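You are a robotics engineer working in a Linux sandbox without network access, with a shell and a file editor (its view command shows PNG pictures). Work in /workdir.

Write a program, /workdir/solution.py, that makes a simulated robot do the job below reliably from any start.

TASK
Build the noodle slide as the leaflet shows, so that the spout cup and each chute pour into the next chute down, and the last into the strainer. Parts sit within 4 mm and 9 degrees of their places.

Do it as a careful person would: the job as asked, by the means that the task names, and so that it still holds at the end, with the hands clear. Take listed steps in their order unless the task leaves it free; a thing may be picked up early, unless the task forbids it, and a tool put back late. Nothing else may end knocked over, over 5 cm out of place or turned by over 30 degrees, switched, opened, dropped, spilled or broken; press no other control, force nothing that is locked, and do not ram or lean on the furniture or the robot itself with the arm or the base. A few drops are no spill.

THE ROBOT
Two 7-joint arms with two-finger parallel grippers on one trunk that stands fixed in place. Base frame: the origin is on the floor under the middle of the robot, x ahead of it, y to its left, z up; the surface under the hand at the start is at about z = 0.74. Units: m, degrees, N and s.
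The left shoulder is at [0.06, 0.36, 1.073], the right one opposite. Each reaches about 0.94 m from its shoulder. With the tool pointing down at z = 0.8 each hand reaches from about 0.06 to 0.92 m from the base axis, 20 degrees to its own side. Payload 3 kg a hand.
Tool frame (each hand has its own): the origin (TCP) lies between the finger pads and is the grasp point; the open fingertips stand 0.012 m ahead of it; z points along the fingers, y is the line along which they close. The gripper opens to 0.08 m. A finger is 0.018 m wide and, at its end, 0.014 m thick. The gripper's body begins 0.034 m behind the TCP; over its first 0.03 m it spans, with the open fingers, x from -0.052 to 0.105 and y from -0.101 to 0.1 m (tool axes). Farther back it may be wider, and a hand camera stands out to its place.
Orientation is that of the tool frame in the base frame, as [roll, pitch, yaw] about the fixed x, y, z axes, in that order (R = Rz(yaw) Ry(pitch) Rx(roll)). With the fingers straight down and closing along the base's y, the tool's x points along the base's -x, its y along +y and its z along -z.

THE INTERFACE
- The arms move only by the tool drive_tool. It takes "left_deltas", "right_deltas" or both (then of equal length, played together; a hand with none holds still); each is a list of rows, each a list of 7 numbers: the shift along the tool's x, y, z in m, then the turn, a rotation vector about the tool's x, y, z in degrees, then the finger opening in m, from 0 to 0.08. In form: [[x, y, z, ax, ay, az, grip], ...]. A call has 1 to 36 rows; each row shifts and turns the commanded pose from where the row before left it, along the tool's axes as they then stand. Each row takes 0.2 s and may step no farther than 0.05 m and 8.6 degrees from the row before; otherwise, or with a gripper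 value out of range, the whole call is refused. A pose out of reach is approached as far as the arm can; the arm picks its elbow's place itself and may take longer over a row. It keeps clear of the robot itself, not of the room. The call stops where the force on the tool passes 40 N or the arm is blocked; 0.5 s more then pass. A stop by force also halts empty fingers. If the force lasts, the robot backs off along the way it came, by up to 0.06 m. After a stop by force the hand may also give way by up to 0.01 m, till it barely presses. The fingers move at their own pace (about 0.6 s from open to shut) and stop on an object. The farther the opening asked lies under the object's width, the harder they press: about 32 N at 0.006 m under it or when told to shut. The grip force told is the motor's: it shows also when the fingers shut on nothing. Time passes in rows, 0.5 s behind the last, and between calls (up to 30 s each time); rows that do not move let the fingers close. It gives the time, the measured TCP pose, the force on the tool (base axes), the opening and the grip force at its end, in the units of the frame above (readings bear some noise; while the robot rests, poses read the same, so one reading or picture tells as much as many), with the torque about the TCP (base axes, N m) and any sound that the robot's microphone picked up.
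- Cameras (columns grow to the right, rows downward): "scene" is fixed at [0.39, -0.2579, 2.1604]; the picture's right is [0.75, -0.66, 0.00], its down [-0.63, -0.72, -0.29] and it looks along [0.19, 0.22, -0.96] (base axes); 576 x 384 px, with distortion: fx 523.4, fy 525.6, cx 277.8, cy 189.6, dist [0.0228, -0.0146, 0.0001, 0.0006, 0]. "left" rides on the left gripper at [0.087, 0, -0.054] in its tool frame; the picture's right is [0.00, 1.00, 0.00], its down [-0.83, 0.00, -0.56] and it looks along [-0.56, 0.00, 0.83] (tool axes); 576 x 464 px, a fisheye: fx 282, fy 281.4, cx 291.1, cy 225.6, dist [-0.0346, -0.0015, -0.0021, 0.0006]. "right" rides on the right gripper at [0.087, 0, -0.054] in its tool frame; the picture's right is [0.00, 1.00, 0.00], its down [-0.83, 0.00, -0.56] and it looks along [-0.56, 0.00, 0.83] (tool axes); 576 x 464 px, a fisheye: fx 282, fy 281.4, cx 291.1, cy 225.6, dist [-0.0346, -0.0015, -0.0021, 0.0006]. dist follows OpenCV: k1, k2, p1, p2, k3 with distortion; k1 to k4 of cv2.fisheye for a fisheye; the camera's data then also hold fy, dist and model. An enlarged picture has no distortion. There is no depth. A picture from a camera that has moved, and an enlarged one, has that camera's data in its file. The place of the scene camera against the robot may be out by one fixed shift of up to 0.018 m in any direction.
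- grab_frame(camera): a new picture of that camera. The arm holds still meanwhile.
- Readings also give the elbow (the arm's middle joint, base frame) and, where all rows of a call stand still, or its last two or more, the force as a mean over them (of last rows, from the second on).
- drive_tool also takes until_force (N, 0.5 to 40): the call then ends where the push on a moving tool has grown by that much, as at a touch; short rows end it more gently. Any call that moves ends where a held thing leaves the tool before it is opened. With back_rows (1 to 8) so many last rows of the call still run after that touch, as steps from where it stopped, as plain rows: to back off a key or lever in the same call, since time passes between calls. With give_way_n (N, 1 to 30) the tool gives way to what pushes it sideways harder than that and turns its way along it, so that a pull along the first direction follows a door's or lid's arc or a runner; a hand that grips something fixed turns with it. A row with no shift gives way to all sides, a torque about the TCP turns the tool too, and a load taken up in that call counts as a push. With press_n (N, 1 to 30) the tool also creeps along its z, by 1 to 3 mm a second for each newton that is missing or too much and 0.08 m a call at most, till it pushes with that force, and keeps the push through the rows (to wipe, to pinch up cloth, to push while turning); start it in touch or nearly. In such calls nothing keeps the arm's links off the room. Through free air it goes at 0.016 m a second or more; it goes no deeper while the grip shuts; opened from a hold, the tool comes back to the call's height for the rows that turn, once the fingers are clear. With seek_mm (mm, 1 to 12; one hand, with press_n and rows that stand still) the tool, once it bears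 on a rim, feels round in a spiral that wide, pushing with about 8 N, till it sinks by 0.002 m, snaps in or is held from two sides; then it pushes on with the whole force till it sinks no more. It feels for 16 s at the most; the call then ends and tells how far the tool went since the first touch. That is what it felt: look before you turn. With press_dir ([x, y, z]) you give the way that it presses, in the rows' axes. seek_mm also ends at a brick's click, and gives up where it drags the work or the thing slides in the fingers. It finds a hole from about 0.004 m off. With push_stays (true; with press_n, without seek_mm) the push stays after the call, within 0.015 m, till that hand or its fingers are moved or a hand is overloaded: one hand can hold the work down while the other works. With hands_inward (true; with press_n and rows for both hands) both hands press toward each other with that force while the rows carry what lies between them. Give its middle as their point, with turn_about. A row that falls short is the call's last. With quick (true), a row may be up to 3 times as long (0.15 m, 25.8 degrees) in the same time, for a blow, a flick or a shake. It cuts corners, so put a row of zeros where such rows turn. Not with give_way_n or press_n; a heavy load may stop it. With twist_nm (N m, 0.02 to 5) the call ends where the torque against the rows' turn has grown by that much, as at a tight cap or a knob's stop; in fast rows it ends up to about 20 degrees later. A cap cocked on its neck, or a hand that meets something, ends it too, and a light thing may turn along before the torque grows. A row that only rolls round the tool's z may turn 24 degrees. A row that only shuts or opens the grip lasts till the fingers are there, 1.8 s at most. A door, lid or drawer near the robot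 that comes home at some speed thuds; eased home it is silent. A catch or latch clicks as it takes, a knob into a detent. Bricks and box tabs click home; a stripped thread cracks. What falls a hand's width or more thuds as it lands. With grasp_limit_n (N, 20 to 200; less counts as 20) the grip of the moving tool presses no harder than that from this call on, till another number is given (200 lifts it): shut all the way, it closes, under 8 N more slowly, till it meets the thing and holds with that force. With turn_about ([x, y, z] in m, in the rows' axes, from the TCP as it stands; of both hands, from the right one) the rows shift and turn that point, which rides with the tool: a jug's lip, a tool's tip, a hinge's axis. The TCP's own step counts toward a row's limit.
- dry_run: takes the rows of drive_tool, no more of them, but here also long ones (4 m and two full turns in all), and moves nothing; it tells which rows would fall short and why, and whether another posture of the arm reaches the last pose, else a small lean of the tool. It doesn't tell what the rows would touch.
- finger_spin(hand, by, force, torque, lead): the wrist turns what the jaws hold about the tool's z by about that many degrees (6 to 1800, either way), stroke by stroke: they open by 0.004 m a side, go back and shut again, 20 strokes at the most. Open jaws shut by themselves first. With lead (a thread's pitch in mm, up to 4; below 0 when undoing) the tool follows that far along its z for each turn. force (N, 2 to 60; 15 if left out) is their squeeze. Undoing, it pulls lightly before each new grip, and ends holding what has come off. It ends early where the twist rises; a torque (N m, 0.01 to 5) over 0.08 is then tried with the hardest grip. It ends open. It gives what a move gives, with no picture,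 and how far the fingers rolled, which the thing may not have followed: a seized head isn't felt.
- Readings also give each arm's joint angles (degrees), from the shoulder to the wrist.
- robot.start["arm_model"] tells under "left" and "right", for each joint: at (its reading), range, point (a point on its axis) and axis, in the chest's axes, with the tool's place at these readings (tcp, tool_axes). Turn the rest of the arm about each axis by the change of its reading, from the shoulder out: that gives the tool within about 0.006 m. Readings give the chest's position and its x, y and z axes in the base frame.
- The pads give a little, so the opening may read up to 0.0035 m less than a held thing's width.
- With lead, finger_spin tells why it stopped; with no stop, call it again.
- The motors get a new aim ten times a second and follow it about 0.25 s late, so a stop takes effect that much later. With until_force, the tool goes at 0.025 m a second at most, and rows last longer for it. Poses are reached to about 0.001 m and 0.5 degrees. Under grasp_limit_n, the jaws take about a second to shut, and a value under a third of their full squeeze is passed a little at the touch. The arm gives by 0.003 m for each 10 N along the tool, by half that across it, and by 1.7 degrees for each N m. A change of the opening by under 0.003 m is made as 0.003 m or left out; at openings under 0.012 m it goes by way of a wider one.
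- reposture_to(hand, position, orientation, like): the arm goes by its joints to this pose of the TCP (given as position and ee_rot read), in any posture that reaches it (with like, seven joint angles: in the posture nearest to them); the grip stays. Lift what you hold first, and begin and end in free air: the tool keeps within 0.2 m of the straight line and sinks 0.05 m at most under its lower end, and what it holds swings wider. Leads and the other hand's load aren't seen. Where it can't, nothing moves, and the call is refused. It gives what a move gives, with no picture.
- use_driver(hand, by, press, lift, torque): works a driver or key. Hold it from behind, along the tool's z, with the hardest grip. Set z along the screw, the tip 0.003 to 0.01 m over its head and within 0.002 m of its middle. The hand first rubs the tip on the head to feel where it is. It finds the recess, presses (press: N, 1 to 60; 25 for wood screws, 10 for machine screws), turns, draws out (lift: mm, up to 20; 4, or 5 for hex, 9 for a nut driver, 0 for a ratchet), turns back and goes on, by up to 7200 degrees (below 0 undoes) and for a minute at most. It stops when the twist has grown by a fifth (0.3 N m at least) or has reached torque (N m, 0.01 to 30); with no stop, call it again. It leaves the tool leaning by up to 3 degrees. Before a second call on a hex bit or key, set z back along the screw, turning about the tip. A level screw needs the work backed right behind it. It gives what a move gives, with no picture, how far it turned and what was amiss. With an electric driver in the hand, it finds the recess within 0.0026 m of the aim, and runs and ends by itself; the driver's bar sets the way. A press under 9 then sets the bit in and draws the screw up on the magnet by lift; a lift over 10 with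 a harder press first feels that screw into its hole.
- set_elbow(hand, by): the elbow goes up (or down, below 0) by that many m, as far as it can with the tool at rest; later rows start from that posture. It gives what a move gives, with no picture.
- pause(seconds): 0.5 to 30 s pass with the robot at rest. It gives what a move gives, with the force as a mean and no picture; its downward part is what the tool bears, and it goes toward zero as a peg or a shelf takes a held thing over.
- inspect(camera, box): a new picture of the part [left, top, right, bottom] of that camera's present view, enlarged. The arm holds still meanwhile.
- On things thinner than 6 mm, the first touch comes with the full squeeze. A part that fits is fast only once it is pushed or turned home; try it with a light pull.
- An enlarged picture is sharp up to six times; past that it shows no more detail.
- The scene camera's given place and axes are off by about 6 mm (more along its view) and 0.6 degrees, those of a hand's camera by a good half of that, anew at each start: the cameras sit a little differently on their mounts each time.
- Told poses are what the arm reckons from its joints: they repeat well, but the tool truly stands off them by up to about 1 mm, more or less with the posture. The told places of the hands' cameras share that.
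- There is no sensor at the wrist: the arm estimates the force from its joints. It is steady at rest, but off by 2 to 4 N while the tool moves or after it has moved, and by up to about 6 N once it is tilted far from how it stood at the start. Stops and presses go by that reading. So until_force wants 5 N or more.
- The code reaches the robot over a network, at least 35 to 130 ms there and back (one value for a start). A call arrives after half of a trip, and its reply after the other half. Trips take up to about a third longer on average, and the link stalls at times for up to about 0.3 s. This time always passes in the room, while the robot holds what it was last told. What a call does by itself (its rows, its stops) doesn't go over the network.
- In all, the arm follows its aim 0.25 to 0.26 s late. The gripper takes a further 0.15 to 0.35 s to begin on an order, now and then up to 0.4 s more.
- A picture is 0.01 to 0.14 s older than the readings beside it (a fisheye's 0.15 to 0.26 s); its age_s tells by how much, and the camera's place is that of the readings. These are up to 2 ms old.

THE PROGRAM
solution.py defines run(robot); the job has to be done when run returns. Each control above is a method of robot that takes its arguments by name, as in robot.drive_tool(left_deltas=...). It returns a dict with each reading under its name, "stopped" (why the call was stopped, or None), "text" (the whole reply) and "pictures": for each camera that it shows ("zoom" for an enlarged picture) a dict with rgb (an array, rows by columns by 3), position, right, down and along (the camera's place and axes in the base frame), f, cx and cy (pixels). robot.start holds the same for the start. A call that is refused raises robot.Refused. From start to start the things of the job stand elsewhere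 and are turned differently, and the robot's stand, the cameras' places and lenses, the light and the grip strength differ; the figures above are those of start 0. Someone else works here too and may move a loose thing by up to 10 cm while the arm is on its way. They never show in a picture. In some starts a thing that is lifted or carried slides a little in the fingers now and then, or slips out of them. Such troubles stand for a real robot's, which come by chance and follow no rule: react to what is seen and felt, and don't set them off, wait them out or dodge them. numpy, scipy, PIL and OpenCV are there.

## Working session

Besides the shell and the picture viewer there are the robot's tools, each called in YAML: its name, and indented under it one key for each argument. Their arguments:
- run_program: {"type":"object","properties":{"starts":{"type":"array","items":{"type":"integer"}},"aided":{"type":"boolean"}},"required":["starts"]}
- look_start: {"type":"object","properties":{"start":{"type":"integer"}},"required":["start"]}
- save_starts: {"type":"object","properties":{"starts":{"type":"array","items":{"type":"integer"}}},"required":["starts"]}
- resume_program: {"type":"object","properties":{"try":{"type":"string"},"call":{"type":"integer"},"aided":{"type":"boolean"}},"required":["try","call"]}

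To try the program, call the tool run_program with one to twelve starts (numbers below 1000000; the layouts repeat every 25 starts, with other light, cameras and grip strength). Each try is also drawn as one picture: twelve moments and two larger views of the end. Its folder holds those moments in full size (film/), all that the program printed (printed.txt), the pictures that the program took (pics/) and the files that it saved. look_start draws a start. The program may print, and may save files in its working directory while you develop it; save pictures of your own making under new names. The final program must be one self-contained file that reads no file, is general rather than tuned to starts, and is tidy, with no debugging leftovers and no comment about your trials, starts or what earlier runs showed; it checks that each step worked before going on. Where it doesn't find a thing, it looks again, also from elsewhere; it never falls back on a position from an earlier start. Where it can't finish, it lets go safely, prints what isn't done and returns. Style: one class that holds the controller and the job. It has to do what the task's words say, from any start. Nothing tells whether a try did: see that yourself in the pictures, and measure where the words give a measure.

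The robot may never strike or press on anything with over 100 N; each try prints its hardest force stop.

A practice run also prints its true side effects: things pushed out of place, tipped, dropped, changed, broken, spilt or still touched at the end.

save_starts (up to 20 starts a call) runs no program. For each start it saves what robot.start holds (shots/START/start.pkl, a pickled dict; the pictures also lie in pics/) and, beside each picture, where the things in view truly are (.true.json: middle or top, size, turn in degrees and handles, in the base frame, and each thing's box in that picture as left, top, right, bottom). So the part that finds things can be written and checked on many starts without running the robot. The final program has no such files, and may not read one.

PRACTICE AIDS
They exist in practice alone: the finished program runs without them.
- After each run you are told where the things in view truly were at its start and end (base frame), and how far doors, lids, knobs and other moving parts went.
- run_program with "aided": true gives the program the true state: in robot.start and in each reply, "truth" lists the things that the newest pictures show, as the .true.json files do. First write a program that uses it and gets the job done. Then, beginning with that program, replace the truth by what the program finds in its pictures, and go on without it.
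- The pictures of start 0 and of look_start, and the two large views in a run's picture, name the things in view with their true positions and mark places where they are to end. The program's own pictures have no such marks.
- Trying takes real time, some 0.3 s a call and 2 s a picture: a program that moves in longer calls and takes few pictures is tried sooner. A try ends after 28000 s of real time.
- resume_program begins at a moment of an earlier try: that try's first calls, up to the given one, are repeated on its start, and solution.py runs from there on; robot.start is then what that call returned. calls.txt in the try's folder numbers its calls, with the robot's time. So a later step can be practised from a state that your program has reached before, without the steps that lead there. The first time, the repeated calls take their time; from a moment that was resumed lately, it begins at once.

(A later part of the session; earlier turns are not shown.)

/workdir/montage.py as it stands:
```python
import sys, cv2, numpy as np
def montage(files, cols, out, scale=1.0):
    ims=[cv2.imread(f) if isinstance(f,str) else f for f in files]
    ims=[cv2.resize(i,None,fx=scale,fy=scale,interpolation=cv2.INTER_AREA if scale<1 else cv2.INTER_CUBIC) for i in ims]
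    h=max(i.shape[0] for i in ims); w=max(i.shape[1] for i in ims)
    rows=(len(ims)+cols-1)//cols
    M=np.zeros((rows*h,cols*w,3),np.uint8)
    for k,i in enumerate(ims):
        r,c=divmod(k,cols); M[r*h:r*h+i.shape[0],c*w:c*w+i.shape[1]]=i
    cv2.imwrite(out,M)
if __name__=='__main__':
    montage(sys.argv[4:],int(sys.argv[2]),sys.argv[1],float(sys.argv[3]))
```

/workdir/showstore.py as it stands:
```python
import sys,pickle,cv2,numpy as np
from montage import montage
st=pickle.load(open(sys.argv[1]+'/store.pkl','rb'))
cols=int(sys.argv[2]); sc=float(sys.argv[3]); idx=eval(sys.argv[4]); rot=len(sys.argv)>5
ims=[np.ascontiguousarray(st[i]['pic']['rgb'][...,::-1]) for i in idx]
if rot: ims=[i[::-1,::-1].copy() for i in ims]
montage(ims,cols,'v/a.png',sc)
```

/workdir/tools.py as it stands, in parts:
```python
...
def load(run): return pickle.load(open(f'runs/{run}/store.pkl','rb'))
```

```bash
cd /workdir; python3 - <<'E'
import pickle
for r in ('007_start0','011_start0'):
    st=pickle.load(open(f'runs/{r}/store.pkl','rb'))
    for i,o in enumerate(st): print(r,i,o['tag'],o['cam'],o['pic'].get('model'),o['read']['right_position'],o['read']['right_ee_rot'],o['read']['left_position'],o['read']['right_gripper_width'])
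E
```

```text
007_start0 0  right fisheye [0.5002, -0.1503, 1.1594] [-179.7, 56.1, -89.8] [0.4999, 0.2202, 1.0498] 0.08
007_start0 1  right None [0.5002, -0.1503, 1.1594] [-179.7, 56.1, -89.8] [0.4999, 0.2202, 1.0498] 0.08
007_start0 2  right None [0.5002, -0.1503, 1.1594] [-179.7, 56.1, -89.8] [0.4999, 0.2202, 1.0498] 0.08
007_start0 3  right fisheye [0.5003, -0.1502, 1.1594] [-179.7, 56.1, -89.8] [0.5003, 0.2196, 1.0508] 0.08
007_start0 4  right None [0.5003, -0.1502, 1.1594] [-179.7, 56.1, -89.8] [0.5003, 0.2196, 1.0508] 0.08
007_start0 5  right None [0.5003, -0.1502, 1.1594] [-179.7, 56.1, -89.8] [0.5003, 0.2196, 1.0508] 0.08
007_start0 6  right fisheye [0.5003, -0.1502, 1.1594] [-179.7, 56.1, -89.8] [0.4996, 0.2199, 1.0496] 0.08
007_start0 7  right None [0.5003, -0.1502, 1.1594] [-179.7, 56.1, -89.8] [0.4996, 0.2199, 1.0496] 0.08
007_start0 8  right None [0.5003, -0.1502, 1.1594] [-179.7, 56.1, -89.8] [0.4996, 0.2199, 1.0496] 0.08
007_start0 9  right fisheye [0.5003, -0.1502, 1.1594] [-179.7, 56.1, -89.8] [0.5005, 0.2207, 1.0497] 0.08
007_start0 10  right None [0.5003, -0.1502, 1.1594] [-179.7, 56.1, -89.8] [0.5005, 0.2207, 1.0497] 0.08
007_start0 11  right None [0.5003, -0.1502, 1.1594] [-179.7, 56.1, -89.8] [0.5005, 0.2207, 1.0497] 0.08
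007_start0 12  right fisheye [0.5003, -0.1502, 1.1594] [-179.7, 56.1, -89.8] [0.5002, 0.2195, 1.0496] 0.08
007_start0 13  right None [0.5003, -0.1502, 1.1594] [-179.7, 56.1, -89.8] [0.5002, 0.2195, 1.0496] 0.08
007_start0 14  right None [0.5003, -0.1502, 1.1594] [-179.7, 56.1, -89.8] [0.5002, 0.2195, 1.0496] 0.08
007_start0 15  right fisheye [0.5003, -0.1502, 1.1594] [-179.7, 56.1, -89.8] [0.4999, 0.2196, 1.0496] 0.08
007_start0 16  right None [0.5003, -0.1502, 1.1594] [-179.7, 56.1, -89.8] [0.4999, 0.2196, 1.0496] 0.08
007_start0 17  right None [0.5003, -0.1502, 1.1594] [-179.7, 56.1, -89.8] [0.4999, 0.2196, 1.0496] 0.08
007_start0 18  right fisheye [0.8048, -0.3202, 0.7836] [-179.9, 20.1, -179.9] [0.4995, 0.2995, 1.1001] 0.0442
007_start0 19  left fisheye [0.5995, -0.1008, 1.1504] [-179.9, 70.2, -89.9] [0.6002, 0.1007, 1.1013] 0.0442
007_start0 20  left None [0.5995, -0.1008, 1.1504] [-179.9, 70.2, -89.9] [0.6002, 0.1007, 1.1013] 0.0442
011_start0 0 basin right fisheye [0.7056, 0.0311, 0.9118] [-180.0, 0.0, -179.9] [0.5001, 0.4002, 1.1004] 0.08
011_start0 1 basin right None [0.7056, 0.0311, 0.9118] [-180.0, 0.0, -179.9] [0.5001, 0.4002, 1.1004] 0.08
011_start0 2 basin right fisheye [0.7355, -0.0212, 0.9121] [-179.9, -0.1, -120.2] [0.5001, 0.4, 1.1003] 0.08
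011_start0 3 basin right None [0.7355, -0.0212, 0.9121] [-179.9, -0.1, -120.2] [0.5001, 0.4, 1.1003] 0.08
011_start0 4 basin right fisheye [0.7775, -0.0405, 0.8847] [180.0, 10.0, -79.8] [0.5001, 0.4001, 1.1004] 0.08
011_start0 5 basin right None [0.7775, -0.0405, 0.8847] [180.0, 10.0, -79.8] [0.5001, 0.4001, 1.1004] 0.08
011_start0 6 basin right fisheye [0.7089, 0.0778, 0.8851] [179.8, 10.0, 139.9] [0.5001, 0.4001, 1.1004] 0.08
011_start0 7 basin right None [0.7089, 0.0778, 0.8851] [179.8, 10.0, 139.9] [0.5001, 0.4001, 1.1004] 0.08
011_start0 8 basin right fisheye [0.652, 0.0307, 0.8665] [-179.9, 24.7, -179.8] [0.5002, 0.4, 1.1004] 0.08
011_start0 9 basin right None [0.652, 0.0307, 0.8665] [-179.9, 24.7, -179.8] [0.5002, 0.4, 1.1004] 0.08
011_start0 10 basin right fisheye [0.7128, 0.0016, 0.9847] [-179.8, -9.7, -150.4] [0.5001, 0.4003, 1.1003] 0.08
011_start0 11 basin right None [0.7128, 0.0016, 0.9847] [-179.8, -9.7, -150.4] [0.5001, 0.4003, 1.1003] 0.08
011_start0 12 basin right fisheye [0.7894, 0.022, 0.9104] [179.8, -9.9, -19.9] [0.5001, 0.4003, 1.1003] 0.08
011_start0 13 basin right None [0.7894, 0.022, 0.9104] [179.8, -9.9, -19.9] [0.5001, 0.4003, 1.1003] 0.08
011_start0 14  right fisheye [0.7127, -0.2598, 0.8935] [180.0, -0.1, -179.5] [0.5001, 0.4003, 1.1003] 0.08
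011_start0 15 spout cup right None [0.7127, -0.2598, 0.8935] [180.0, -0.1, -179.5] [0.5001, 0.4003, 1.1003] 0.08
011_start0 16 spout cup lid right None [0.7127, -0.2598, 0.8935] [180.0, -0.1, -179.5] [0.5001, 0.4003, 1.1003] 0.08
011_start0 17 water pump right None [0.7127, -0.2598, 0.8935] [180.0, -0.1, -179.5] [0.5001, 0.4003, 1.1003] 0.08
011_start0 18 noodle strainer right None [0.7127, -0.2598, 0.8935] [180.0, -0.1, -179.5] [0.5001, 0.4003, 1.1003] 0.08
011_start0 19  right fisheye [0.7147, -0.1617, 0.8761] [-179.8, 25.3, 110.2] [0.5001, 0.4002, 1.1003] 0.08
011_start0 20 spout cup right None [0.7147, -0.1617, 0.8761] [-179.8, 25.3, 110.2] [0.5001, 0.4002, 1.1003] 0.08
011_start0 21 spout cup lid right None [0.7147, -0.1617, 0.8761] [-179.8, 25.3, 110.2] [0.5001, 0.4002, 1.1003] 0.08
011_start0 22 water pump right None [0.7147, -0.1617, 0.8761] [-179.8, 25.3, 110.2] [0.5001, 0.4002, 1.1003] 0.08
011_start0 23 noodle strainer right None [0.7147, -0.1617, 0.8761] [-179.8, 25.3, 110.2] [0.5001, 0.4002, 1.1003] 0.08
011_start0 24  right fisheye [0.6885, -0.3325, 0.8832] [-179.9, 20.4, -130.2] [0.5001, 0.4003, 1.1003] 0.08
011_start0 25 spout cup right None [0.6885, -0.3325, 0.8832] [-179.9, 20.4, -130.2] [0.5001, 0.4003, 1.1003] 0.08
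011_start0 26 spout cup lid right None [0.6885, -0.3325, 0.8832] [-179.9, 20.4, -130.2] [0.5001, 0.4003, 1.1003] 0.08
011_start0 27 water pump right None [0.6885, -0.3325, 0.8832] [-179.9, 20.4, -130.2] [0.5001, 0.4003, 1.1003] 0.08
011_start0 28 noodle strainer right None [0.6885, -0.3325, 0.8832] [-179.9, 20.4, -130.2] [0.5001, 0.4003, 1.1003] 0.08
011_start0 29  right fisheye [0.5644, -0.2224, 0.8359] [-179.9, 0.0, -180.0] [0.5001, 0.4004, 1.1003] 0.08
011_start0 30 relish dish right None [0.5644, -0.2224, 0.8359] [-179.9, 0.0, -180.0] [0.5001, 0.4004, 1.1003] 0.08
011_start0 31  right fisheye [0.5557, -0.1881, 0.8264] [-179.8, 24.7, 110.2] [0.5003, 0.4003, 1.1002] 0.08
011_start0 32 relish dish right None [0.5557, -0.1881, 0.8264] [-179.8, 24.7, 110.2] [0.5003, 0.4003, 1.1002] 0.08
011_start0 33  right fisheye [0.5487, -0.2447, 0.8299] [180.0, 20.1, -130.0] [0.5002, 0.4003, 1.1002] 0.08
011_start0 34 relish dish right None [0.5487, -0.2447, 0.8299] [180.0, 20.1, -130.0] [0.5002, 0.4003, 1.1002] 0.08
011_start0 35 basin left fisheye [0.5001, -0.3992, 1.0999] [-179.9, 0.2, -180.0] [0.6935, 0.0303, 0.9281] 0.08
011_start0 36 basin left None [0.5001, -0.3992, 1.0999] [-179.9, 0.2, -180.0] [0.6935, 0.0303, 0.9281] 0.08
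011_start0 37 basin left fisheye [0.5001, -0.3992, 1.0999] [-179.9, 0.2, -180.0] [0.7348, 0.083, 0.9127] 0.08
011_start0 38 basin left None [0.5001, -0.3992, 1.0999] [-179.9, 0.2, -180.0] [0.7348, 0.083, 0.9127] 0.08
011_start0 39 basin left fisheye [0.5001, -0.3993, 1.0999] [-179.9, 0.2, -180.0] [0.7752, 0.0844, 0.9038] 0.08
011_start0 40 basin left None [0.5001, -0.3993, 1.0999] [-179.9, 0.2, -180.0] [0.7752, 0.0844, 0.9038] 0.08
011_start0 41 basin left fisheye [0.5001, -0.3992, 1.0999] [-179.9, 0.2, -180.0] [0.7035, -0.0201, 0.8915] 0.08
011_start0 42 basin left None [0.5001, -0.3992, 1.0999] [-179.9, 0.2, -180.0] [0.7035, -0.0201, 0.8915] 0.08
011_start0 43 basin left fisheye [0.5001, -0.3993, 1.0999] [-179.9, 0.2, -180.0] [0.7131, 0.0608, 0.984] 0.08
011_start0 44 basin left None [0.5001, -0.3993, 1.0999] [-179.9, 0.2, -180.0] [0.7131, 0.0608, 0.984] 0.08
011_start0 45  left fisheye [0.5001, -0.3993, 1.0999] [-179.9, 0.2, -180.0] [0.6361, 0.1809, 0.86] 0.08
011_start0 46 chute left None [0.5001, -0.3993, 1.0999] [-179.9, 0.2, -180.0] [0.6361, 0.1809, 0.86] 0.08
011_start0 47 shortest pillar left None [0.5001, -0.3993, 1.0999] [-179.9, 0.2, -180.0] [0.6361, 0.1809, 0.86] 0.08
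011_start0 48 short pillar left None [0.5001, -0.3993, 1.0999] [-179.9, 0.2, -180.0] [0.6361, 0.1809, 0.86] 0.08
011_start0 49 tallest pillar left None [0.5001, -0.3993, 1.0999] [-179.9, 0.2, -180.0] [0.6361, 0.1809, 0.86] 0.08
011_start0 50  left fisheye [0.5001, -0.3993, 1.0999] [-179.9, 0.2, -180.0] [0.6099, 0.2123, 0.8711] 0.08
011_start0 51 chute left None [0.5001, -0.3993, 1.0999] [-179.9, 0.2, -180.0] [0.6099, 0.2123, 0.8711] 0.08
011_start0 52 shortest pillar left None [0.5001, -0.3993, 1.0999] [-179.9, 0.2, -180.0] [0.6099, 0.2123, 0.8711] 0.08
011_start0 53 short pillar left None [0.5001, -0.3993, 1.0999] [-179.9, 0.2, -180.0] [0.6099, 0.2123, 0.8711] 0.08
011_start0 54 tallest pillar left None [0.5001, -0.3993, 1.0999] [-179.9, 0.2, -180.0] [0.6099, 0.2123, 0.8711] 0.08
011_start0 55  left fisheye [0.5002, -0.3993, 1.0999] [-179.9, 0.2, -180.0] [0.6447, 0.2516, 0.9033] 0.08
011_start0 56 chute left None [0.5002, -0.3993, 1.0999] [-179.9, 0.2, -180.0] [0.6447, 0.2516, 0.9033] 0.08
011_start0 57  left fisheye [0.5001, -0.3992, 1.0999] [-179.9, 0.2, -180.0] [0.6101, 0.2735, 0.8745] 0.08
011_start0 58 chute left None [0.5001, -0.3992, 1.0999] [-179.9, 0.2, -180.0] [0.6101, 0.2735, 0.8745] 0.08
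```

```bash
cd /workdir; python3 showstore.py runs/007_start0 3 1.0 "[18,19,20]" r
```

```text
(no output)
```

View /workdir/v/a.png

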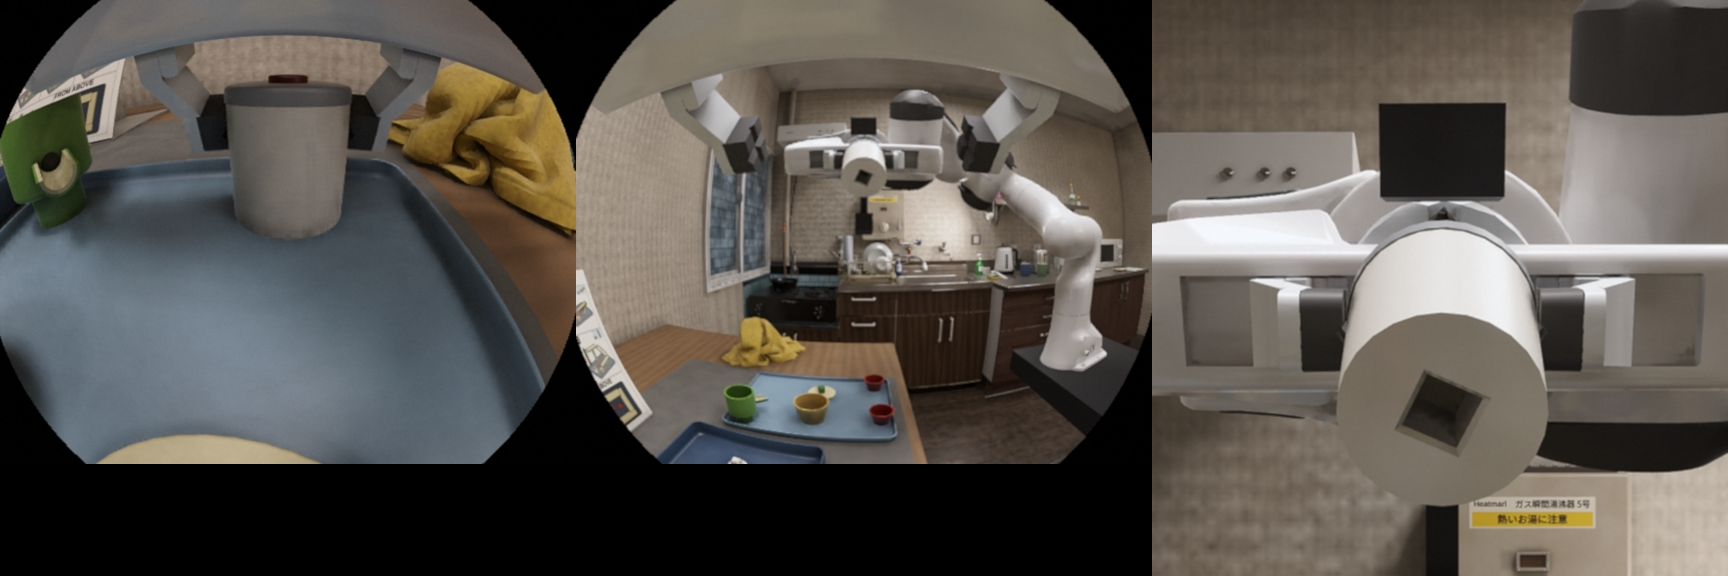

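```bash
cd /workdir && ls && wc -l src/*.py && cat src/00_head.py src/10_geometry.py
```

```text
X1.pkl
X2.pkl
body.py
colours.py
devlib.py
dims.py
fit1.py
fit2.py
lib0.py
montage.py
pics
runs
shots
showstore.py
solution.py
src
start0
t1.py
t2.py
t3.py
tools.py
truths.py
v
   22 src/00_head.py
  237 src/10_geometry.py
  113 src/20_kit.py
   85 src/30_arm.py
  308 src/40_vision.py
  765 total
"""Builds the noodle slide with two arms, in the order of its leaflet.

Every thing is a model made of a few solids. The hand cameras find each model by its colours
and measure it by its edges; the same solids keep the hands clear of whatever stands about.
Lengths are in m and angles in degrees, except in the models, which are given in mm.
"""
from functools import lru_cache
from types import SimpleNamespace as Record

import cv2
import numpy as np
from scipy.spatial.transform import Rotation

MM = 0.001
UP = np.array([0.0, 0.0, 1.0])
HANDS = ("right", "left")
TABLE_HEIGHT = 0.74
TRAY_FLOOR = 3.7 * MM
WIDE_OPEN = 0.08
AZIMUTH_STEP = 15


# ---------------------------------------------------------------- poses

def pose(place=(0, 0, 0), turn=(0, 0, 0)):
    """4 x 4 poses from places and rotation vectors in degrees; either may be a stack."""
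    place, turn = np.broadcast_arrays(np.array(place, float), np.array(turn, float))
    out = np.tile(np.eye(4), place.shape[:-1] + (1, 1))
    matrices = Rotation.from_rotvec(np.radians(turn).reshape(-1, 3)).as_matrix()
    out[..., :3, :3] = matrices.reshape(place.shape + (3,))
    out[..., :3, 3] = place
    return out


def upright(place=(0, 0, 0), yaw=0.0):
    return pose(place, np.multiply.outer(yaw, UP))


def pointing(place=(0, 0, 0), yaw=0.0, tilt=0.0):
    """A tool pose: fingers down, then leaned away from the camera's side, then turned."""
    return upright(place, yaw) @ pose(turn=np.multiply.outer(180.0 - np.array(tilt), [0, 1, 0]))


def raised(at, height):
    return pose(np.multiply.outer(height, UP)) @ at


def nudged(at, steps):
    """The pose shifted and turned about its own origin, by steps in the base axes."""
    out = pose(turn=steps[..., 3:]) @ at
    out[..., :3, 3] = at[..., :3, 3] + steps[..., :3]
    return out


def inverse(at):
    return np.linalg.inv(at)


def apply(at, points):
    return np.asarray(points, float) @ at[..., :3, :3].swapaxes(-1, -2) + at[..., None, :3, 3]


def place_of(at):
    return at[..., :3, 3]


def yaw_of(at):
    return np.degrees(np.arctan2(at[..., 1, 0], at[..., 0, 0]))


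def lean_of(at):
    return np.degrees(np.arccos(np.clip(at[..., 2, 2], -1, 1)))


def turn_of(at):
    return np.degrees(Rotation.from_matrix(at[..., :3, :3]).as_rotvec())


def step_between(first, second):
    """The step that nudges the first pose to the second."""
    return np.concatenate([place_of(second) - place_of(first), turn_of(second @ inverse(first))], -1)


def wrap(angle, period=360.0):
    return (angle + period / 2) % period - period / 2


def length(vectors):
    return np.sqrt(np.sum(np.square(vectors), axis=-1))


def unit(vectors):
    return vectors / (length(vectors)[..., None] + 1e-12)


def dot(first, second):
    return np.sum(first * second, axis=-1)


def spread_evenly(weights, count):
    """Indices of so many items, each drawn by its weight."""
    total = np.cumsum(weights)
    return np.searchsorted(total, (np.arange(count) + 0.5) / count * total[-1])


# ---------------------------------------------------------------- solids

def solid(outline, colour=None, place=(0, 0, 0), turn=(0, 0, 0), form="round", core=(0, 0), drawn=True):
    """A body swept round its z axis from an outline of (radius, height) pairs, all in mm.

    The colour is one name, or one for each side of the outline. The form is "round",
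    "half" (only y <= 0 is there) or "square". A core stretches the body by that much to
    both sides along x and y. The edges of a drawn body are sharp enough to measure by.
    """
    outline, core = np.array(outline, float) * MM, np.array(core, float) * MM
    reach = core + outline[:, 0].max()
    return Record(
        outline=outline, form=form, core=core, drawn=drawn, pose=pose(np.array(place) * MM, turn),
        colours=colour if isinstance(colour, tuple) else (colour,) * len(outline),
        low=np.array([-reach[0], -reach[1], outline[:, 1].min()]),
        high=np.array([reach[0], 0.0 if form == "half" else reach[1], outline[:, 1].max()]))


def block(low, high, colour=None, turn=(0, 0, 0)):
    """A box between two corners in mm, turned about its middle."""
    middle, half = np.add(high, low) / 2, np.subtract(high, low) / 2
    side = half[:2].min()
    outline = [(0, -half[2]), (side, -half[2]), (side, half[2]), (0, half[2])]
    return solid(outline, colour, middle, turn, "square", half[:2] - side)


def sides(outline):
    return zip(outline, np.roll(outline, -1, 0))


def ring(body, radius, height, spacing):
    """Evenly spaced points and their tangents on one ring of a solid."""
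    if body.form == "half":
        angle = np.linspace(-np.pi, 0, 33)
        line = radius * np.stack([np.cos(angle), np.sin(angle)], 1)
    elif body.form == "square" or radius <= 0:
        line = np.array([(1, 1), (-1, 1), (-1, -1), (1, -1), (1, 1)]) * (body.core + radius)
    else:
        angle = (np.arange(65) + 0.5) * np.pi / 32
        circle = np.stack([np.cos(angle), np.sin(angle)], 1)
        line = radius * circle + np.sign(circle) * body.core
    return along_line(np.column_stack([line, np.full(len(line), height)]), spacing)


def along_line(line, spacing):
    pieces = np.diff(line, axis=0)
    ends = np.cumsum(length(pieces))
    count = int(ends[-1] / spacing + 0.5)
    way = (np.arange(count) + 0.5) * ends[-1] / max(count, 1)
    piece = np.searchsorted(ends, way)
    tangents = unit(pieces)[piece]
    return line[piece + 1] - tangents * (ends[piece] - way)[:, None], tangents


def surface(solids, spacing):
    """Points on the solids, with their normals and colours."""
    points, normals, colours = [], [], []
    for body in solids:
        outline = body.outline.copy()
        outline[outline[:, 0] == 0, 0] = -body.core.min()
        for (first, second), colour in zip(sides(outline), body.colours):
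            rows = int(np.ceil(length(second - first) / spacing))
            out, up = unit(second - first)[::-1] * [1, -1]
            for share in (np.arange(rows) + 0.5) / rows:
                on, tangents = ring(body, *(first + share * (second - first)), spacing)
                points.append(apply(body.pose, on))
                normals.append((out * np.cross(tangents, UP) + up * UP) @ body.pose[:3, :3].T)
                colours += [colour or ""] * len(on)
    return np.concatenate(points), np.concatenate(normals), np.array(colours)


def upright_lines(body, first, second, eye):
    """The lines between two rings that show as edges: corners, cut lips and silhouettes."""
    angles, stretch = [], 1.0
    if body.form == "square" and first[0] and second[0]:
        angles, stretch = list(np.radians([45, 135, 225, 315])), 2 ** 0.5
    elif body.form == "half" and (first[0] or second[0]):
        angles = [0.0, np.pi]
    if body.form != "square" and first[0] and second[0] and second[1] > first[1] and not body.core.any():
        radius = first[0] + (second[0] - first[0]) * (eye[2] - first[1]) / (second[1] - first[1])
        if abs(radius) < length(eye[:2]):
            grazing = np.arctan2(eye[1], eye[0]) + np.array([-1, 1]) * np.arccos(radius / length(eye[:2]))
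            angles += [angle for angle in grazing if body.form == "round" or np.sin(angle) < 0]
    ways = [stretch * np.array([np.cos(angle), np.sin(angle)]) for angle in angles]
    return [np.array([[*(way * radius + np.sign(way) * body.core), height] for radius, height in (first, second)])
            for way in ways]


def edges(solids, eye, spacing):
    """Points and tangents on the drawn solids' edges, as seen from the eye."""
    points, tangents = [], []
    for body in solids:
        seen_from = apply(inverse(body.pose), eye)[0]
        for first, second in sides(body.outline) if body.drawn else ():
            pieces = [ring(body, *first, spacing)] if first[0] else []
            pieces += [along_line(line, spacing) for line in upright_lines(body, first, second, seen_from)]
            points += [apply(body.pose, on) for on, _ in pieces]
            tangents += [along @ body.pose[:3, :3].T for _, along in pieces]
    return np.concatenate(points), np.concatenate(tangents)


def solid_distance(body, points):
    """Signed distance to a solid from points in its own frame."""
    flat = np.maximum(np.abs(points[:, :2]) - body.core, 0)
    radius = flat.max(1) if body.form == "square" else length(flat)
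    nearest, inside = np.full(len(points), np.inf), np.zeros(len(points), bool)
    closed = np.where((body.outline == 0) & [True, False], -1.0, body.outline)
    for (r0, z0), (r1, z1) in sides(closed):
        dr, dz, wr, wz = r1 - r0, z1 - z0, radius - r0, points[:, 2] - z0
        share = np.clip((wr * dr + wz * dz) / (dr * dr + dz * dz), 0, 1)
        nearest = np.minimum(nearest, (wr - share * dr) ** 2 + (wz - share * dz) ** 2)
        if dz:
            inside ^= ((wz < 0) != (wz < dz)) & (wr < wz * dr / dz)
    distance = np.sqrt(nearest) * np.where(inside, -1, 1)
    return np.maximum(distance, points[:, 1]) if body.form == "half" else distance


def placed(solids, at):
    """The solids, each with the pose that takes base points into its own frame."""
    return [(body, inverse(at @ body.pose)) for body in solids]


def touches(balls, bodies):
    """Whether any of the balls (x, y, z, radius) cuts one of the placed solids."""
    low, high = (balls[:, :3] - balls[:, 3:]).min(0), (balls[:, :3] + balls[:, 3:]).max(0)
    for body, into in bodies:
        middle = (np.add(body.low, body.high) / 2 - place_of(into)) @ into[:3, :3]
        half = (body.high - body.low) / 2 @ np.abs(into[:3, :3])
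        if (middle + half < low).any() or (middle - half > high).any():
            continue
        near = balls[(np.abs(balls[:, :3] - middle) < half + balls[:, 3:]).all(1)]
        if len(near) and (solid_distance(body, apply(into, near[:, :3])) < near[:, 3]).any():
            return True
    return False


def hidden(points, eye, bodies):
    """Which points the placed solids hide from the eye."""
    out = np.zeros(len(points), bool)
    rays, distance = unit(eye - points), length(eye - points)
    for body, into in bodies:
        start, ray = apply(into, points), rays @ into[:3, :3].T + 1e-9
        to_low, to_high = (body.low - start) / ray, (body.high - start) / ray
        enter = np.maximum(np.minimum(to_low, to_high).max(1), 1.0 * MM)
        leave = np.minimum(np.maximum(to_low, to_high).min(1), distance)
        cut = np.flatnonzero((leave > enter) & ~out)
        if len(cut):
            chord = (leave - enter)[cut]
            steps = np.linspace(0, 1, int(np.clip(chord.max() / (1.5 * MM), 3, 40)))
            along = enter[cut, None] + chord[:, None] * steps
            samples = start[cut, None] + along[..., None] * ray[cut, None]
            depth = solid_distance(body, samples.reshape(-1, 3)).reshape(along.shape)
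            out[cut] = depth.min(1) < -0.3 * MM
    return out
```

```bash
cd /workdir && cat src/20_kit.py src/30_arm.py
```

```text
# ---------------------------------------------------------------- the kit

def cylinder(radius, low, high, colour=None, **more):
    return solid([(0, low), (radius, low), (radius, high), (0, high)], colour, **more)


def hoop(inner, outer, low, high, colour, **more):
    return solid([(inner, low), (outer, low), (outer, high), (inner, high)], colour, **more)


def peg(place, colour):
    return solid([(0, 0), (6, 0), (6, 12), (4.5, 15), (0, 15)], colour, place, form="square")


def gutter(outline, colours, height, slope):
    """A half pipe that falls along +x."""
    lying = pose(turn=(0, slope, 0)) @ pose(turn=(0, 0, 90)) @ pose(turn=(90, 0, 0))
    return solid(outline, colours, (0, 0, height), turn_of(lying), "half")


def bowl(foot, foot_height, outer, inner, height, colour):
    wall = outer - inner
    outline = [(0, 0), (foot, 0), (foot, foot_height), (outer, height), (inner, height),
               (foot - wall, foot_height), (0, foot_height)]
    return [solid(outline, colour)]


def tray(size, colour):
    outline = [(0, 0), (12, 0), (12, 14), (9, 14), (9, 3.7), (0, 3.7)]
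    return [solid(outline, colour, core=np.array(size) / 2 - 12)]


def hold(tips, width, period=AZIMUTH_STEP, cost=0.0):
    """How fingers take a part: with their tips at this height, closing along its y or periods on."""
    return Record(tips=tips * MM, width=width * MM, period=period, cost=cost)


def pillar(height):
    solids = [cylinder(12.7, 0, height, "green"), peg((0, 0, height), "cream")]
    return Record(solids=solids, period=90, depth=15 * MM,
                  holds=[hold(height + 2, 12, 90), hold(height - 19, 25.5, cost=2.0)])


PEGS = {"pump": (-110.1, 3.5), "shortest pillar": (38.2, -74.6), "short pillar": (89.7, 8.6),
        "tall pillar": (4.4, 66.0), "tallest pillar": (-105.5, 65.4)}
PILLARS = {"shortest pillar": 35, "short pillar": 84, "tall pillar": 133, "tallest pillar": 170}
STRAINER_RING = (-57.8, -64.2)
DISH_RINGS = ((-38.2, 11.9), (25.8, -3.8))
BASIN_HALF = np.array([150.0, 110.0])

BASIN = [solid([(0, 0), (15, 0), (15, 32), (12, 32), (12, 6), (0, 6)], "navy", core=BASIN_HALF - 15, drawn=False),
         hoop(25.1, 28.8, 6, 12.2, "white", place=(*STRAINER_RING, 0)),
         *(solid([(0, 6), (15.9, 6), (15.2, 12.2), (0, 12.2)], "white", (*spot, 0)) for spot in PEGS.values()),
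         *(peg((*spot, 12.2), "white") for spot in PEGS.values()),
         *(hoop(17.3, 21.1, 24.2, 30.2, "white", place=(*spot, 0)) for spot in DISH_RINGS),
         *(cylinder(21.1, 6, 24.2, "navy", place=(*spot, 0), drawn=False) for spot in DISH_RINGS)]

# A period is the turn after which a thing fits again; a depth is how far it sinks into its seat.
KINDS = {
    "basin": Record(solids=BASIN, period=360),
    "blue tray": Record(solids=tray((300, 220), "blue"), period=180),
    "cream tray": Record(solids=tray((230, 300), "cream"), period=180),
    "leaflet": Record(solids=[block((-2, -210, -8), (2, 210, 274), "paper", (0, 20, 0))], period=360),
    **{name: pillar(height) for name, height in PILLARS.items()},
    "chute": Record(
        solids=[gutter([(0, -75.5), (23, -75.5), (23, 75), (20, 75), (20, -72.2), (0, -72.2)],
                       ("cream", "green", "cream", "cream", "cream", "cream"), 43, 8),
                cylinder(15.2, 0, 19, "green", drawn=False)],
        period=360, depth=15 * MM, holds=[hold(30, 46, 180)]),
    "spout cup": Record(
        solids=[solid([(0, 0), (17, 0), (17, 17), (27, 17), (27, 62), (24, 62), (24, 24), (0, 24)], "green"),
                gutter([(6.1, 27), (8, 27), (8, 52.7), (6.1, 52.7)], ("cream", "green", "cream", "cream"), 41.6, 7)],
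        period=360, depth=15 * MM, holds=[hold(44, 54)]),
    "strainer": Record(solids=bowl(22.5, 7.5, 31, 28.4, 40.2, "yellow"), period=0, depth=6 * MM,
                       holds=[hold(28, 62)]),
    "dish": Record(solids=bowl(15, 5.7, 21.6, 19.1, 26.8, "red"), period=0, depth=6 * MM, holds=[hold(14, 43)]),
    "pump": Record(
        solids=[solid([(0, 0), (22.1, 0), (22.1, 46), (22.4, 51.2), (0, 51.2)], "white"),
                cylinder(6.8, 51.2, 54.6, "red")],
        period=90, depth=15 * MM, holds=[hold(28, 44.5)]),
    "lid": Record(
        solids=[solid([(0, 0), (23, 0), (23, 6.8), (28, 6.8), (28, 10.7), (0, 10.7)], "cream"),
                solid([(0, 10.7), (6.7, 10.7), (7.7, 24.2), (0, 24.2)], "green")],
        period=0, depth=7 * MM, holds=[hold(12.7, 15)]),
}


def seat(spot, height, yaw=0.0):
    return upright(np.array([*spot, height]) * MM, yaw)


def on_pillar(name, yaw, above=0.0):
    return seat(PEGS[name], 12 + PILLARS[name] + above, yaw)


# The leaflet's steps: which kind of part goes where, in the basin's frame.
STEPS = [
    ("pump", seat(PEGS["pump"], 12)),
    ("strainer", seat(STRAINER_RING, 6)),
    ("dish", seat(DISH_RINGS[0], 24)),
    ("dish", seat(DISH_RINGS[1], 24)),
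    ("shortest pillar", seat(PEGS["shortest pillar"], 12)),
    ("chute", on_pillar("shortest pillar", 180)),
    ("short pillar", seat(PEGS["short pillar"], 12)),
    ("chute", on_pillar("short pillar", -90)),
    ("tall pillar", seat(PEGS["tall pillar"], 12)),
    ("chute", on_pillar("tall pillar", 0)),
    ("tallest pillar", seat(PEGS["tallest pillar"], 12)),
    ("spout cup", on_pillar("tallest pillar", 0)),
    ("lid", on_pillar("tallest pillar", 0, above=55.2)),
]


# ---------------------------------------------------------------- the arms

UPPER_ARM, FOREARM, ELBOW_OFFSET, WRIST_OFFSET, HAND_LENGTH = 0.316, 0.384, 0.0825, 0.088, 0.207
FINGER_BALL = 2 * MM


def balls_over(solids, spacing):
    """Balls (x, y, z, radius) that cover the solids' surface."""
    points = surface(solids, spacing)[0]
    return np.column_stack([points, np.full(len(points), spacing / 2)])


def balls_along(start, end, radius, count):
    return np.column_stack([np.linspace(start, end, count), np.full(count, radius)])


def moved(balls, poses):
    """The balls at each of the poses, in one list."""
    points = apply(poses, balls[:, :3]).reshape(-1, 3)
    return np.column_stack([points, np.resize(balls[:, 3], len(points))])


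FINGER = balls_over([block((-9, 0, -8), (9, 14.5, 12)), block((-9, 2, -16), (9, 20, -8)),
                     block((-10, 4, -34), (10, 26, -16))], 2 * FINGER_BALL)
PALM = np.vstack([
    balls_over([block((-18, -101, -60), (18, 101, -35)), block((-29, -101, -110), (29, 101, -60))], 9 * MM),
    balls_over([block((-52, -18, -81), (-29, 18, -45)), block((81, -12, -78), (105, 12, -54), turn=(0, -34, 0))],
               6 * MM),
    balls_along((0.03, 0, -0.094), (0.083, 0, -0.075), 0.012, 7),
    balls_along((0, 0, -0.135), (0, 0, -0.27), 0.05, 6),
    balls_along((0, 0.04, -0.13), (0, 0.07, -0.13), 0.028, 3)])


def fingers(opening):
    finger = FINGER + [0, opening / 2, 0, 0]
    return np.vstack([finger, finger * [1, -1, 1, 1]])


def angle_about(axis, first, second):
    return np.degrees(np.arctan2(dot(np.cross(first, second), axis), dot(first, second)))


def posture(shoulder, tools):
    """The arm with its elbow up at these tool poses: joint angles, wrist and elbow."""
    upper, lower = np.hypot(UPPER_ARM, ELBOW_OFFSET), np.hypot(FOREARM, ELBOW_OFFSET)
    along = tools[..., :3, 2]
    flange = place_of(tools) - HAND_LENGTH * along - shoulder
    forearm = unit(unit(flange) - 0.6 * UP)
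    for _ in range(8):
        offset = unit(forearm - dot(forearm, along)[..., None] * along)
        wrist = flange - WRIST_OFFSET * offset
        span, outward = length(wrist), unit(wrist * [1, 1, 0])
        rise = np.arcsin(wrist[..., 2] / span)
        lift = rise + np.arccos(np.clip((upper ** 2 + span ** 2 - lower ** 2) / (2 * upper * span), -1, 1))
        drop = rise - np.arccos(np.clip((lower ** 2 + span ** 2 - upper ** 2) / (2 * lower * span), -1, 1))
        upper_slope = lift + np.arctan2(ELBOW_OFFSET, UPPER_ARM)
        lower_slope = drop - np.arctan2(ELBOW_OFFSET, FOREARM)
        forearm = np.cos(lower_slope)[..., None] * outward + np.sin(lower_slope)[..., None] * UP
    side = -np.sign(shoulder[1])
    joints = np.stack([
        side * np.degrees(np.arctan2(outward[..., 1], outward[..., 0])),
        90 - np.degrees(upper_slope),
        np.zeros_like(span),
        np.degrees(upper_slope - lower_slope),
        side * angle_about(forearm, np.cross(UP, outward), unit(np.cross(forearm, along))),
        np.degrees(np.arccos(np.clip(dot(forearm, along), -1, 1))),
        wrap(side * angle_about(along, -offset, tools[..., :3, 0]) + 45) - 45], -1)
    elbow = upper * (np.cos(lift)[..., None] * outward + np.sin(lift)[..., None] * UP)
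    return Record(joints=joints, wrist=shoulder + wrist, elbow=shoulder + elbow)


def strain(joints):
    """How awkward the joint angles are: 0 at ease, infinite where they aren't safely in reach."""
    easy = np.array([(-80, 80), (-70, 75), (-1, 1), (65, 155), (-60, 60), (30, 140), (-150, 70)])
    limit = np.array([(-150, 150), (-90, 92), (-2, 2), (38, 168), (-130, 130), (11, 168), (-200, 110)])
    share = ((joints[..., None] - easy) / (limit - easy)).max(-1).clip(0)
    return np.where(share.max(-1) > 1, np.inf, share ** 2 @ [1, 1, 1, 6, 2, 3, 1.5])


def arm_balls(arm):
    share = np.linspace(0, 1, 8)[:, None, None]
    points = (arm.wrist + share * (arm.elbow - arm.wrist)).reshape(-1, 3)
    return np.column_stack([points, np.full(len(points), 0.07)])
```

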